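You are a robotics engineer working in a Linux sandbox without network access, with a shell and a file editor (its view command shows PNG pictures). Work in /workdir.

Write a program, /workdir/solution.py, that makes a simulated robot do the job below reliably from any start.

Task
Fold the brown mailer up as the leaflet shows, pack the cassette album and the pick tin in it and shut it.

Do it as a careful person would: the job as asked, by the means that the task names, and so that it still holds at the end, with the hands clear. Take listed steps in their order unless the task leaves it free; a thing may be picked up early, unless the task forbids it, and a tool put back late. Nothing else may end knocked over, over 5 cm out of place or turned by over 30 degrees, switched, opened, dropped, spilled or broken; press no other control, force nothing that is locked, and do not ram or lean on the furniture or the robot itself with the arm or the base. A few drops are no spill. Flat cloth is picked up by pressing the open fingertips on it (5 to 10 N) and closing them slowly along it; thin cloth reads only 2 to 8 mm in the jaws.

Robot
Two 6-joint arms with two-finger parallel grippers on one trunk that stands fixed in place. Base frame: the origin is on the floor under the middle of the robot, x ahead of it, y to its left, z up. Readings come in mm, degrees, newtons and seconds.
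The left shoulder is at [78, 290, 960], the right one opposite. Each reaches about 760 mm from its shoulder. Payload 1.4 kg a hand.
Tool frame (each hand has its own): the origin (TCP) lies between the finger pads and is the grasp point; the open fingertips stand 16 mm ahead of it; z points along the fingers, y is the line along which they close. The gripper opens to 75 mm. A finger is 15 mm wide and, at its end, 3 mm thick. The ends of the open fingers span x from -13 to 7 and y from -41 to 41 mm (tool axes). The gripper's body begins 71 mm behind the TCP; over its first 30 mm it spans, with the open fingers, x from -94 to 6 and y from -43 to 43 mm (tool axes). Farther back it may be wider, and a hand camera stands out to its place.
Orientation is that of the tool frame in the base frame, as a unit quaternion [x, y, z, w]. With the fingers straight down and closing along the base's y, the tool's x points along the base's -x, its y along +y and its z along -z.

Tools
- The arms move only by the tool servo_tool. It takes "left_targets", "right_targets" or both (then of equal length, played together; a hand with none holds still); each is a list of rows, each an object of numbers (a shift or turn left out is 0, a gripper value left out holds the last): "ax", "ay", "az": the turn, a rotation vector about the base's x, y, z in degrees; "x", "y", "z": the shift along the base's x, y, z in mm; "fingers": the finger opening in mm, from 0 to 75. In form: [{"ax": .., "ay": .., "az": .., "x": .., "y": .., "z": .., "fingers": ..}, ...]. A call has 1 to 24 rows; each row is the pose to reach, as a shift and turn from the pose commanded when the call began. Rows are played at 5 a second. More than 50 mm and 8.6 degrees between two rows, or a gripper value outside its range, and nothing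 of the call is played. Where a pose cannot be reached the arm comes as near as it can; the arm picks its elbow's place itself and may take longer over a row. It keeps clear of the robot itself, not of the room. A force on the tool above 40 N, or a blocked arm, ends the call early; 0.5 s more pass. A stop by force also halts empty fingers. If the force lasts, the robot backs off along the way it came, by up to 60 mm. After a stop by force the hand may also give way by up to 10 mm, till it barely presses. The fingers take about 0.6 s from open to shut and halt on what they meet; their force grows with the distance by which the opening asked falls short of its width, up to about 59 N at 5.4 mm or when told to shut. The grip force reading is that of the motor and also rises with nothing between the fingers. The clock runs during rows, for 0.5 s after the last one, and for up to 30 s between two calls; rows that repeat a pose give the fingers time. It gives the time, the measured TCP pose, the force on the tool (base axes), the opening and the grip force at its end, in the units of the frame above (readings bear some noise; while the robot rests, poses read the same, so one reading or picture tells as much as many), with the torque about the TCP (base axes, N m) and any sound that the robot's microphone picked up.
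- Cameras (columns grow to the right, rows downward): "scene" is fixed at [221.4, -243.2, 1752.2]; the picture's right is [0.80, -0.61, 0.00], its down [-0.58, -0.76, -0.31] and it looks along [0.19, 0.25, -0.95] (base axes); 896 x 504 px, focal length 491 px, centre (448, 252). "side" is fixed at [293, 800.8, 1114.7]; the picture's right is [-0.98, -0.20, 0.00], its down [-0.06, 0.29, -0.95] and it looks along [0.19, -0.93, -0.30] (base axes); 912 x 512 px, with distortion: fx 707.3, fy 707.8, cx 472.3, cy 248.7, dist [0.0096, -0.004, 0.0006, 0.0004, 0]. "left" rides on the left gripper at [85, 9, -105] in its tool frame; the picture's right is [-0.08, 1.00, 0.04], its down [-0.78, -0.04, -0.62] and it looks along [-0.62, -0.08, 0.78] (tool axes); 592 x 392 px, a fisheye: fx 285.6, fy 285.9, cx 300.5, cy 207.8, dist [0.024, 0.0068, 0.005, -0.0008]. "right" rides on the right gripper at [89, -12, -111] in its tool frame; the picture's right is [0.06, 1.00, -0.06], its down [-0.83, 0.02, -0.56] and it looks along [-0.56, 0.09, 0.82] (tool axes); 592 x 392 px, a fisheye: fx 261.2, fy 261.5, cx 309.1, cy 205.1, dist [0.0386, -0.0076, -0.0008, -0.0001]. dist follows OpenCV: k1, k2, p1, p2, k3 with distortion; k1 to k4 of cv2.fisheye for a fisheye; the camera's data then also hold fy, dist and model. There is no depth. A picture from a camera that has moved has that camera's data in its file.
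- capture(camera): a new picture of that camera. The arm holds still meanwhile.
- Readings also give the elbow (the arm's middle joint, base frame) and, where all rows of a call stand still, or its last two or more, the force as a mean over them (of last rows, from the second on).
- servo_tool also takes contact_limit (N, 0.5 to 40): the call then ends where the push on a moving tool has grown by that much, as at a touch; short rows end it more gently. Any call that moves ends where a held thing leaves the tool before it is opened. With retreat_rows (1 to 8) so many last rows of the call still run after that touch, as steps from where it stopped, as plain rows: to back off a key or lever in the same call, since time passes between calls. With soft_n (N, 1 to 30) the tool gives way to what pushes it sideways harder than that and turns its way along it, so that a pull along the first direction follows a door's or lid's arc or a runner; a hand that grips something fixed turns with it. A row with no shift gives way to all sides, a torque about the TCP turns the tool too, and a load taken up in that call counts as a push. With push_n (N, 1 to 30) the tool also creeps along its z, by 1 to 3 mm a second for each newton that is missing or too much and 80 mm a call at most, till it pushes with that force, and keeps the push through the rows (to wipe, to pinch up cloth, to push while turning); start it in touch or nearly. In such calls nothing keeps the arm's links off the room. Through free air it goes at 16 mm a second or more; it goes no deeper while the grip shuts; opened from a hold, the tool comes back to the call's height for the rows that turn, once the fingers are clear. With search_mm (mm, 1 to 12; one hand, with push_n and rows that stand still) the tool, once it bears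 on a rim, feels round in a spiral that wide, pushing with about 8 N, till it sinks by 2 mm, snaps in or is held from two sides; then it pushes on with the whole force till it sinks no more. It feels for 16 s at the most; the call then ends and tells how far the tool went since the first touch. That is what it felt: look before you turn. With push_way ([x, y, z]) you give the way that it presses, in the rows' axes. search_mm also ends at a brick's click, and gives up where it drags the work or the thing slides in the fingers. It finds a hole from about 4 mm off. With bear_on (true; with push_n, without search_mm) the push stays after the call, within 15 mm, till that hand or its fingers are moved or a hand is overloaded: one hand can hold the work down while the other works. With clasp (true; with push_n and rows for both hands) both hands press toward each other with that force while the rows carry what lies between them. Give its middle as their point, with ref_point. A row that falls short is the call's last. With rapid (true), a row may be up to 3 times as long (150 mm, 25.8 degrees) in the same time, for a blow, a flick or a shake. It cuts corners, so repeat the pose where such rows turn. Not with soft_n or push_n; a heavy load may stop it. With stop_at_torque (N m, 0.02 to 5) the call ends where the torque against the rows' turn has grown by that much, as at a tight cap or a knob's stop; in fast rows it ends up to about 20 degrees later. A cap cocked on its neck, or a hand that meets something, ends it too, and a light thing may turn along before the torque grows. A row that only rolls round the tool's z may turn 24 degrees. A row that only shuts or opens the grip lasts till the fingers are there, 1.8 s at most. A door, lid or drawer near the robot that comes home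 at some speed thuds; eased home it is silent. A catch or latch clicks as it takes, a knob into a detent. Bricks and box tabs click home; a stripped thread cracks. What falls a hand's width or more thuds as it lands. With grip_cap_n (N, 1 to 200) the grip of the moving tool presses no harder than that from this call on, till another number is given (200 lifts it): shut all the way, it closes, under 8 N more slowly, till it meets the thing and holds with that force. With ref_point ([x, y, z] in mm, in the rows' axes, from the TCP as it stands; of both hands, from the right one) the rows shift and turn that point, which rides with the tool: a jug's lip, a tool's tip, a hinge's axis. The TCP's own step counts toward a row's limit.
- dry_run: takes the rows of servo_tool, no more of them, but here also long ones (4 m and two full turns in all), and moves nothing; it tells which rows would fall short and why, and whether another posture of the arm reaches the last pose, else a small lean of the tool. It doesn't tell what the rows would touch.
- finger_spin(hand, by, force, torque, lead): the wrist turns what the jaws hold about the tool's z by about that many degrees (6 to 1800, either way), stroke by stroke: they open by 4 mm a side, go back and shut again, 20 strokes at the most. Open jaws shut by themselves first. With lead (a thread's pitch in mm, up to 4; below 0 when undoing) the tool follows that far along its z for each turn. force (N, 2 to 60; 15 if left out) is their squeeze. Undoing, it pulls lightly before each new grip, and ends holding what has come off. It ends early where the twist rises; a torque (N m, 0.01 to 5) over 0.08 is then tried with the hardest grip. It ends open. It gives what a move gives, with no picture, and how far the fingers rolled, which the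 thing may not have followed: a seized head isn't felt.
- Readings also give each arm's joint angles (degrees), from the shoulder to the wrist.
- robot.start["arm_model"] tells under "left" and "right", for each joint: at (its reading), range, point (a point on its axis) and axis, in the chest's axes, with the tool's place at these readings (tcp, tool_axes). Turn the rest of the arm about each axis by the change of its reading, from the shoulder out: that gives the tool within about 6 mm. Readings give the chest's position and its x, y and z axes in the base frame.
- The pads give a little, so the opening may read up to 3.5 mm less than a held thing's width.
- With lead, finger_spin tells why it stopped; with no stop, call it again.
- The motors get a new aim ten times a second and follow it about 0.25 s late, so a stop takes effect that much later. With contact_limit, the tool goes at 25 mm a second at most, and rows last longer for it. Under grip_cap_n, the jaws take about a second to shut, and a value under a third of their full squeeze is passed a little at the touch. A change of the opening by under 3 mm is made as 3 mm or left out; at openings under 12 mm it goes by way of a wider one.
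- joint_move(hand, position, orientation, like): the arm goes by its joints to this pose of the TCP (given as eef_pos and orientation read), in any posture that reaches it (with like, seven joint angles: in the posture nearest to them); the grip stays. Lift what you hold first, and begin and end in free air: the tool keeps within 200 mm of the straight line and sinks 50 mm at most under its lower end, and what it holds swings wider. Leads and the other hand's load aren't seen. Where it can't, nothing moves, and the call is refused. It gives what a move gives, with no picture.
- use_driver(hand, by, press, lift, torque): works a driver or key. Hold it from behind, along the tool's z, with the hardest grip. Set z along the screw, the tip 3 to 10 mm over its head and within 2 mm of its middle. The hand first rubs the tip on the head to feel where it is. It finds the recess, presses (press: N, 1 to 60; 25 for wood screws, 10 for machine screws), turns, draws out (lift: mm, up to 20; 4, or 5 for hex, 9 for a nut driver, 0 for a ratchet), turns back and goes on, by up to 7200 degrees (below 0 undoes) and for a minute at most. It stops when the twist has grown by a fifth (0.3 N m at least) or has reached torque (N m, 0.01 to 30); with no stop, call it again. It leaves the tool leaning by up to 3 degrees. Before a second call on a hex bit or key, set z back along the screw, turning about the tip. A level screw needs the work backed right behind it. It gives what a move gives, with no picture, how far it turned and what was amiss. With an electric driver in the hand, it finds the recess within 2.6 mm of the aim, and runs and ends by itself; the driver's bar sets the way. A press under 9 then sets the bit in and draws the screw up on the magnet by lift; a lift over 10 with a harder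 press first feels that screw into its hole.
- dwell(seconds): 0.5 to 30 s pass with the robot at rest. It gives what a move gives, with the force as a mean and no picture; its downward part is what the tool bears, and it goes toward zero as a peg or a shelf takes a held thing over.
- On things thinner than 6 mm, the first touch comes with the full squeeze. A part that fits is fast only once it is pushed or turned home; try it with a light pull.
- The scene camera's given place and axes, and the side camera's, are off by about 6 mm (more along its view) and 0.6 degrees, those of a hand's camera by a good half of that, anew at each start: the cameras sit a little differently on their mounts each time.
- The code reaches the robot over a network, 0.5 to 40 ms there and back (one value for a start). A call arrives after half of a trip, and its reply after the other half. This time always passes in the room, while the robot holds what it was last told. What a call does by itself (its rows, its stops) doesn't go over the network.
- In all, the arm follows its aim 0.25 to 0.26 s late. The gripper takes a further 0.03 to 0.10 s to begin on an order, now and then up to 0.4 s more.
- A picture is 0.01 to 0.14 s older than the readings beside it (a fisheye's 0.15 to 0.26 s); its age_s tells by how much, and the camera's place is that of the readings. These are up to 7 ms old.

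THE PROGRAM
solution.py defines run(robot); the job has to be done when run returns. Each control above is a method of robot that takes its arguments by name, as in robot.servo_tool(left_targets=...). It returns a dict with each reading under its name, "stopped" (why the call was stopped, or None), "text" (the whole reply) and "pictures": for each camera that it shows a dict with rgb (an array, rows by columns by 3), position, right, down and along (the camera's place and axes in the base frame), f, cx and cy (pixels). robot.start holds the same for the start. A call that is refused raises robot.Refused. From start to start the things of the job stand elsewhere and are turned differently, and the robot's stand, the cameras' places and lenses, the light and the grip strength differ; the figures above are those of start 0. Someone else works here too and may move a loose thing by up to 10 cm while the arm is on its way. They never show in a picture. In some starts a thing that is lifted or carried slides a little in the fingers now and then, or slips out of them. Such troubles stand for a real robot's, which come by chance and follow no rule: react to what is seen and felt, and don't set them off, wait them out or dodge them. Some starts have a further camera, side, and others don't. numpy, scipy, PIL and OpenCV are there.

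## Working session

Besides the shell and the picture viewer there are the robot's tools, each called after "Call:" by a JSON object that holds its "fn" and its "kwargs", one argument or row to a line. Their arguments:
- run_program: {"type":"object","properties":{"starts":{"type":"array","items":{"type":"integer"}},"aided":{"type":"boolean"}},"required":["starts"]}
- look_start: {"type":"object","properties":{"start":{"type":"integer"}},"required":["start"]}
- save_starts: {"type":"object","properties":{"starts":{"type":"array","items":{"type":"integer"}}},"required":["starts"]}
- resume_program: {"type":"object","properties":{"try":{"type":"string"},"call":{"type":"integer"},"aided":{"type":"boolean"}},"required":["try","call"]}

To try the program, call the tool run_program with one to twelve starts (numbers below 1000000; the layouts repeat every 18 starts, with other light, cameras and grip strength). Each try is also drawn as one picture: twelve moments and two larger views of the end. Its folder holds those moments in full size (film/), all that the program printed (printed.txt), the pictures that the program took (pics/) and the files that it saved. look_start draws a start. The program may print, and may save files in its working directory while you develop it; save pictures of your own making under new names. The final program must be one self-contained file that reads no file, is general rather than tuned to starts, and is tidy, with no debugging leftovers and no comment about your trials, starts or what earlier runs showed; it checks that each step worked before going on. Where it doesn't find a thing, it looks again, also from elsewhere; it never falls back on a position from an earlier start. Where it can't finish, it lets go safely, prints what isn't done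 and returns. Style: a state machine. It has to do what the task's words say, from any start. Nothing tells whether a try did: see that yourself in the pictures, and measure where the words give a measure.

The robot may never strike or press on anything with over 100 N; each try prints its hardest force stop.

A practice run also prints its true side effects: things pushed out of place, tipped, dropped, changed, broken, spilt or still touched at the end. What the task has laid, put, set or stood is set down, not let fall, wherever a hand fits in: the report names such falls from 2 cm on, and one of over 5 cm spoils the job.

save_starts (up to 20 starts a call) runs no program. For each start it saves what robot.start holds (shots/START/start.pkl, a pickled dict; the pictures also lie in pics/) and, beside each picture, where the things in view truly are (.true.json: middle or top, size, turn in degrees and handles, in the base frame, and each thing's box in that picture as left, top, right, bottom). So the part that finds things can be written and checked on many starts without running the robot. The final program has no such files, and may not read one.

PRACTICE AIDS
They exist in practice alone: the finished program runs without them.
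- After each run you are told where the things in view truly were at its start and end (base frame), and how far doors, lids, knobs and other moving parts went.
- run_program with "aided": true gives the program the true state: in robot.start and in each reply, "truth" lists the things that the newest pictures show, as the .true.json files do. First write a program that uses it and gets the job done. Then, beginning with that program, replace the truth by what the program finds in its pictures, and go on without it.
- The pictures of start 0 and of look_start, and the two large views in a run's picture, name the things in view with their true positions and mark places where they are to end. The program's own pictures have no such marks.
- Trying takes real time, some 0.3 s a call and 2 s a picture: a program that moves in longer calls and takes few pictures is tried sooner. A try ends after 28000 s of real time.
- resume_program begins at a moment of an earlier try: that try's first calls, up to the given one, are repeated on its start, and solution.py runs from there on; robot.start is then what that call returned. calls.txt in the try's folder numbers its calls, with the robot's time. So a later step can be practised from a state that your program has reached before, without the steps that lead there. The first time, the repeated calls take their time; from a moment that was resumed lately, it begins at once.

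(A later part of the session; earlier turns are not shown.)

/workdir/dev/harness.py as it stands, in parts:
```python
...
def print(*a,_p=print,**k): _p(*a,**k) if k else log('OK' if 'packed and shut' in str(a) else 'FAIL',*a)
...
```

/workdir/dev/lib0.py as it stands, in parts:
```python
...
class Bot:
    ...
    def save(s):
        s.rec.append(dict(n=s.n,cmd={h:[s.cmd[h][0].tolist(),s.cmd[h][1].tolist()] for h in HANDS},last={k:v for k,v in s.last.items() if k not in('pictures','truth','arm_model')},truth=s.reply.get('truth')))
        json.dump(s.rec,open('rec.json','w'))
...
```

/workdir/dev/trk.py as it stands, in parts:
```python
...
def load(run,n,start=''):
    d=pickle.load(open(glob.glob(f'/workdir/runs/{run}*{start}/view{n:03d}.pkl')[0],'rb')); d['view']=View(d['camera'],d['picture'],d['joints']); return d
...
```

```bash
cd /workdir && md5sum solution.py && wc solution.py && ls -d runs/119* && ls runs/119_start84 runs/119_start84/film
```

```text
a7cfb872bb447a38f2ae5d965d5058fd  solution.py
 1875 12176 98668 solution.py
runs/119_start84
runs/119_start85
runs/119_start86
runs/119_start87
runs/119_start88
runs/119_start89
runs/119_start90
runs/119_start91
runs/119_start92
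runs/119_start93
runs/119_start94
runs/119_start95
runs/119_start84:
calls.txt
film
film.png
pics
printed.txt
solution.py

runs/119_start84/film:
00_0s.png
01_69s.png
02_119s.png
03_205s.png
04_310s.png
05_414s.png
06_447s.png
07_543s.png
08_631s.png
09_754s.png
10_806s.png
11_869s.png
```

```bash
cd /workdir && python3 -c "
from PIL import Image
import glob
print(Image.open('runs/119_start84/film.png').size, Image.open('runs/119_start84/film/11_869s.png').size)
"; for s in $(seq 84 95); do cmp solution.py runs/119_start$s/solution.py; ls runs/119_start$s/pics | grep png | tail -3 | tr '\n' ' '; echo; done
```

```text
(1280, 1000) (640, 400)
427_scene.png 428_left.png 429_right.png 
450_scene.png 451_left.png 452_right.png 
421_scene.png 422_left.png 423_right.png 
431_scene.png 432_left.png 433_right.png 
425_scene.png 426_left.png 427_right.png 
419_scene.png 420_left.png 421_right.png 
466_scene.png 467_left.png 468_right.png 
418_scene.png 419_left.png 420_right.png 
425_scene.png 426_left.png 427_right.png 
438_scene.png 439_left.png 440_right.png 
425_scene.png 426_left.png 427_right.png 
442_scene.png 443_left.png 444_right.png 
```

View /workdir/runs/119_start90/film.png

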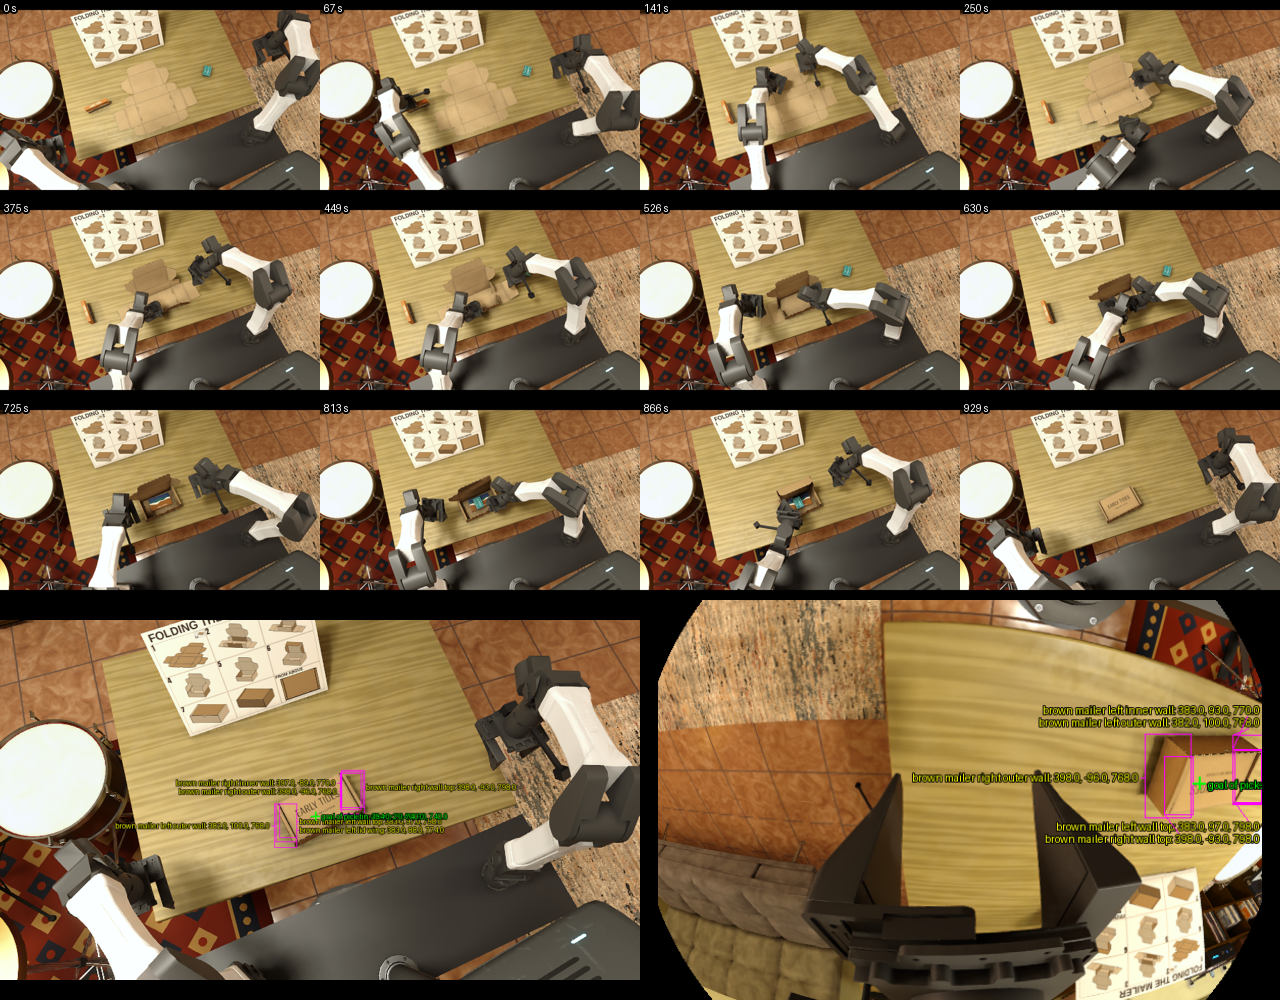

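```bash
cd /workdir && cat > /tmp/mont.py <<'E'
from PIL import Image, ImageDraw
import glob, json, numpy as np
W=Image.new('RGB',(4*400,3*320))
for i,s in enumerate(range(84,96)):
    f=sorted(glob.glob(f'runs/119_start{s}/pics/*_scene.png'))[-1]
    im=Image.open(f).convert('RGB')
    js=sorted(glob.glob(f'runs/119_start{s}/pics/*_scene.json'))
    c=json.load(open(js[-1]))
    p=np.array([400,0,780])-np.array(c['position'])
    u=c['cx']+c['f']*p@np.array(c['right'])/(p@np.array(c['along']))
    v=c['cy']+c['f']*p@np.array(c['down'])/(p@np.array(c['along']))
    t=im.crop((int(u-100),int(v-80),int(u+100),int(v+80))).resize((400,320),Image.LANCZOS)
    ImageDraw.Draw(t).text((4,4),str(s),fill=(255,255,0))
    W.paste(t,(i%4*400,i//4*320))
W.save('/tmp/end_scene.png')
E
python3 /tmp/mont.py; cat runs/119_start90/printed.txt | tail -20; ls runs/119_start90/pics | grep png | tail -14
```

```text
While trying to pack the tin: a move was stopped: stopped in row 5 (right hand): the held thing left the tool; the commanded pose is now the measured one
The mailer is folded, packed and shut.
425_left.png
426_right.png
427_scene.png
434_left.png
435_right.png
436_scene.png
441_left.png
442_right.png
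443_scene.png
464_left.png
465_right.png
466_scene.png
467_left.png
468_right.png
```

View /tmp/end_scene.png

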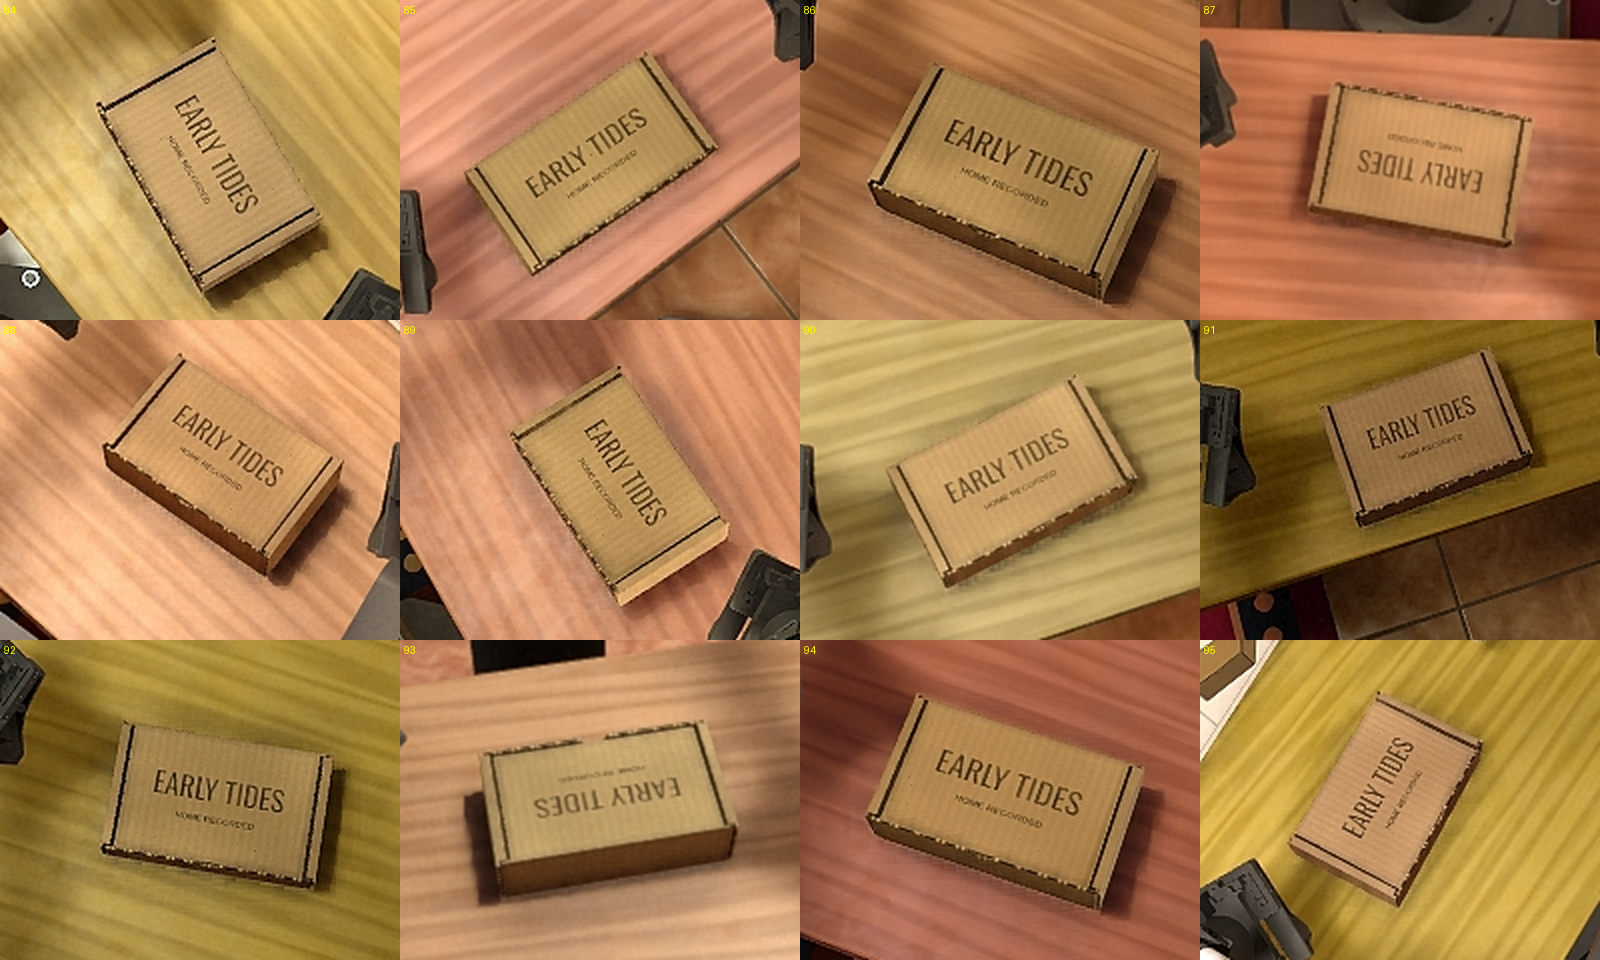

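```bash
cd /workdir && for s in $(seq 84 95); do echo "== $s: $(wc -l < runs/119_start$s/calls.txt) calls; $(cat runs/119_start$s/printed.txt | tr '\n' '|')"; done; grep -nE "truth|open\(|pickle|imwrite|\.save\(|import os" solution.py; head -5 runs/119_start90/calls.txt | cut -c1-250; grep -il "thud" runs/119_start*/calls.txt; python3 -m py_compile solution.py && md5sum solution.py
```

```text
== 84: 392 calls; The mailer is folded, packed and shut.|
== 85: 422 calls; The mailer is folded, packed and shut.|
== 86: 383 calls; The mailer is folded, packed and shut.|
== 87: 398 calls; The mailer is folded, packed and shut.|
== 88: 401 calls; The mailer is folded, packed and shut.|
== 89: 390 calls; The mailer is folded, packed and shut.|
== 90: 432 calls; While trying to pack the tin: a move was stopped: stopped in row 5 (right hand): the held thing left the tool; the commanded pose is now the measured one|The mailer is folded, packed and shut.|
== 91: 383 calls; The mailer is folded, packed and shut.|
== 92: 390 calls; The mailer is folded, packed and shut.|
== 93: 404 calls; The mailer is folded, packed and shut.|
== 94: 388 calls; The mailer is folded, packed and shut.|
== 95: 407 calls; The mailer is folded, packed and shut.|
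1 2.2 s servo_tool
2 2.2 s capture
3 8.5 s servo_tool
4 8.5 s capture
5 9.1 s capture
a7cfb872bb447a38f2ae5d965d5058fd  solution.py
```

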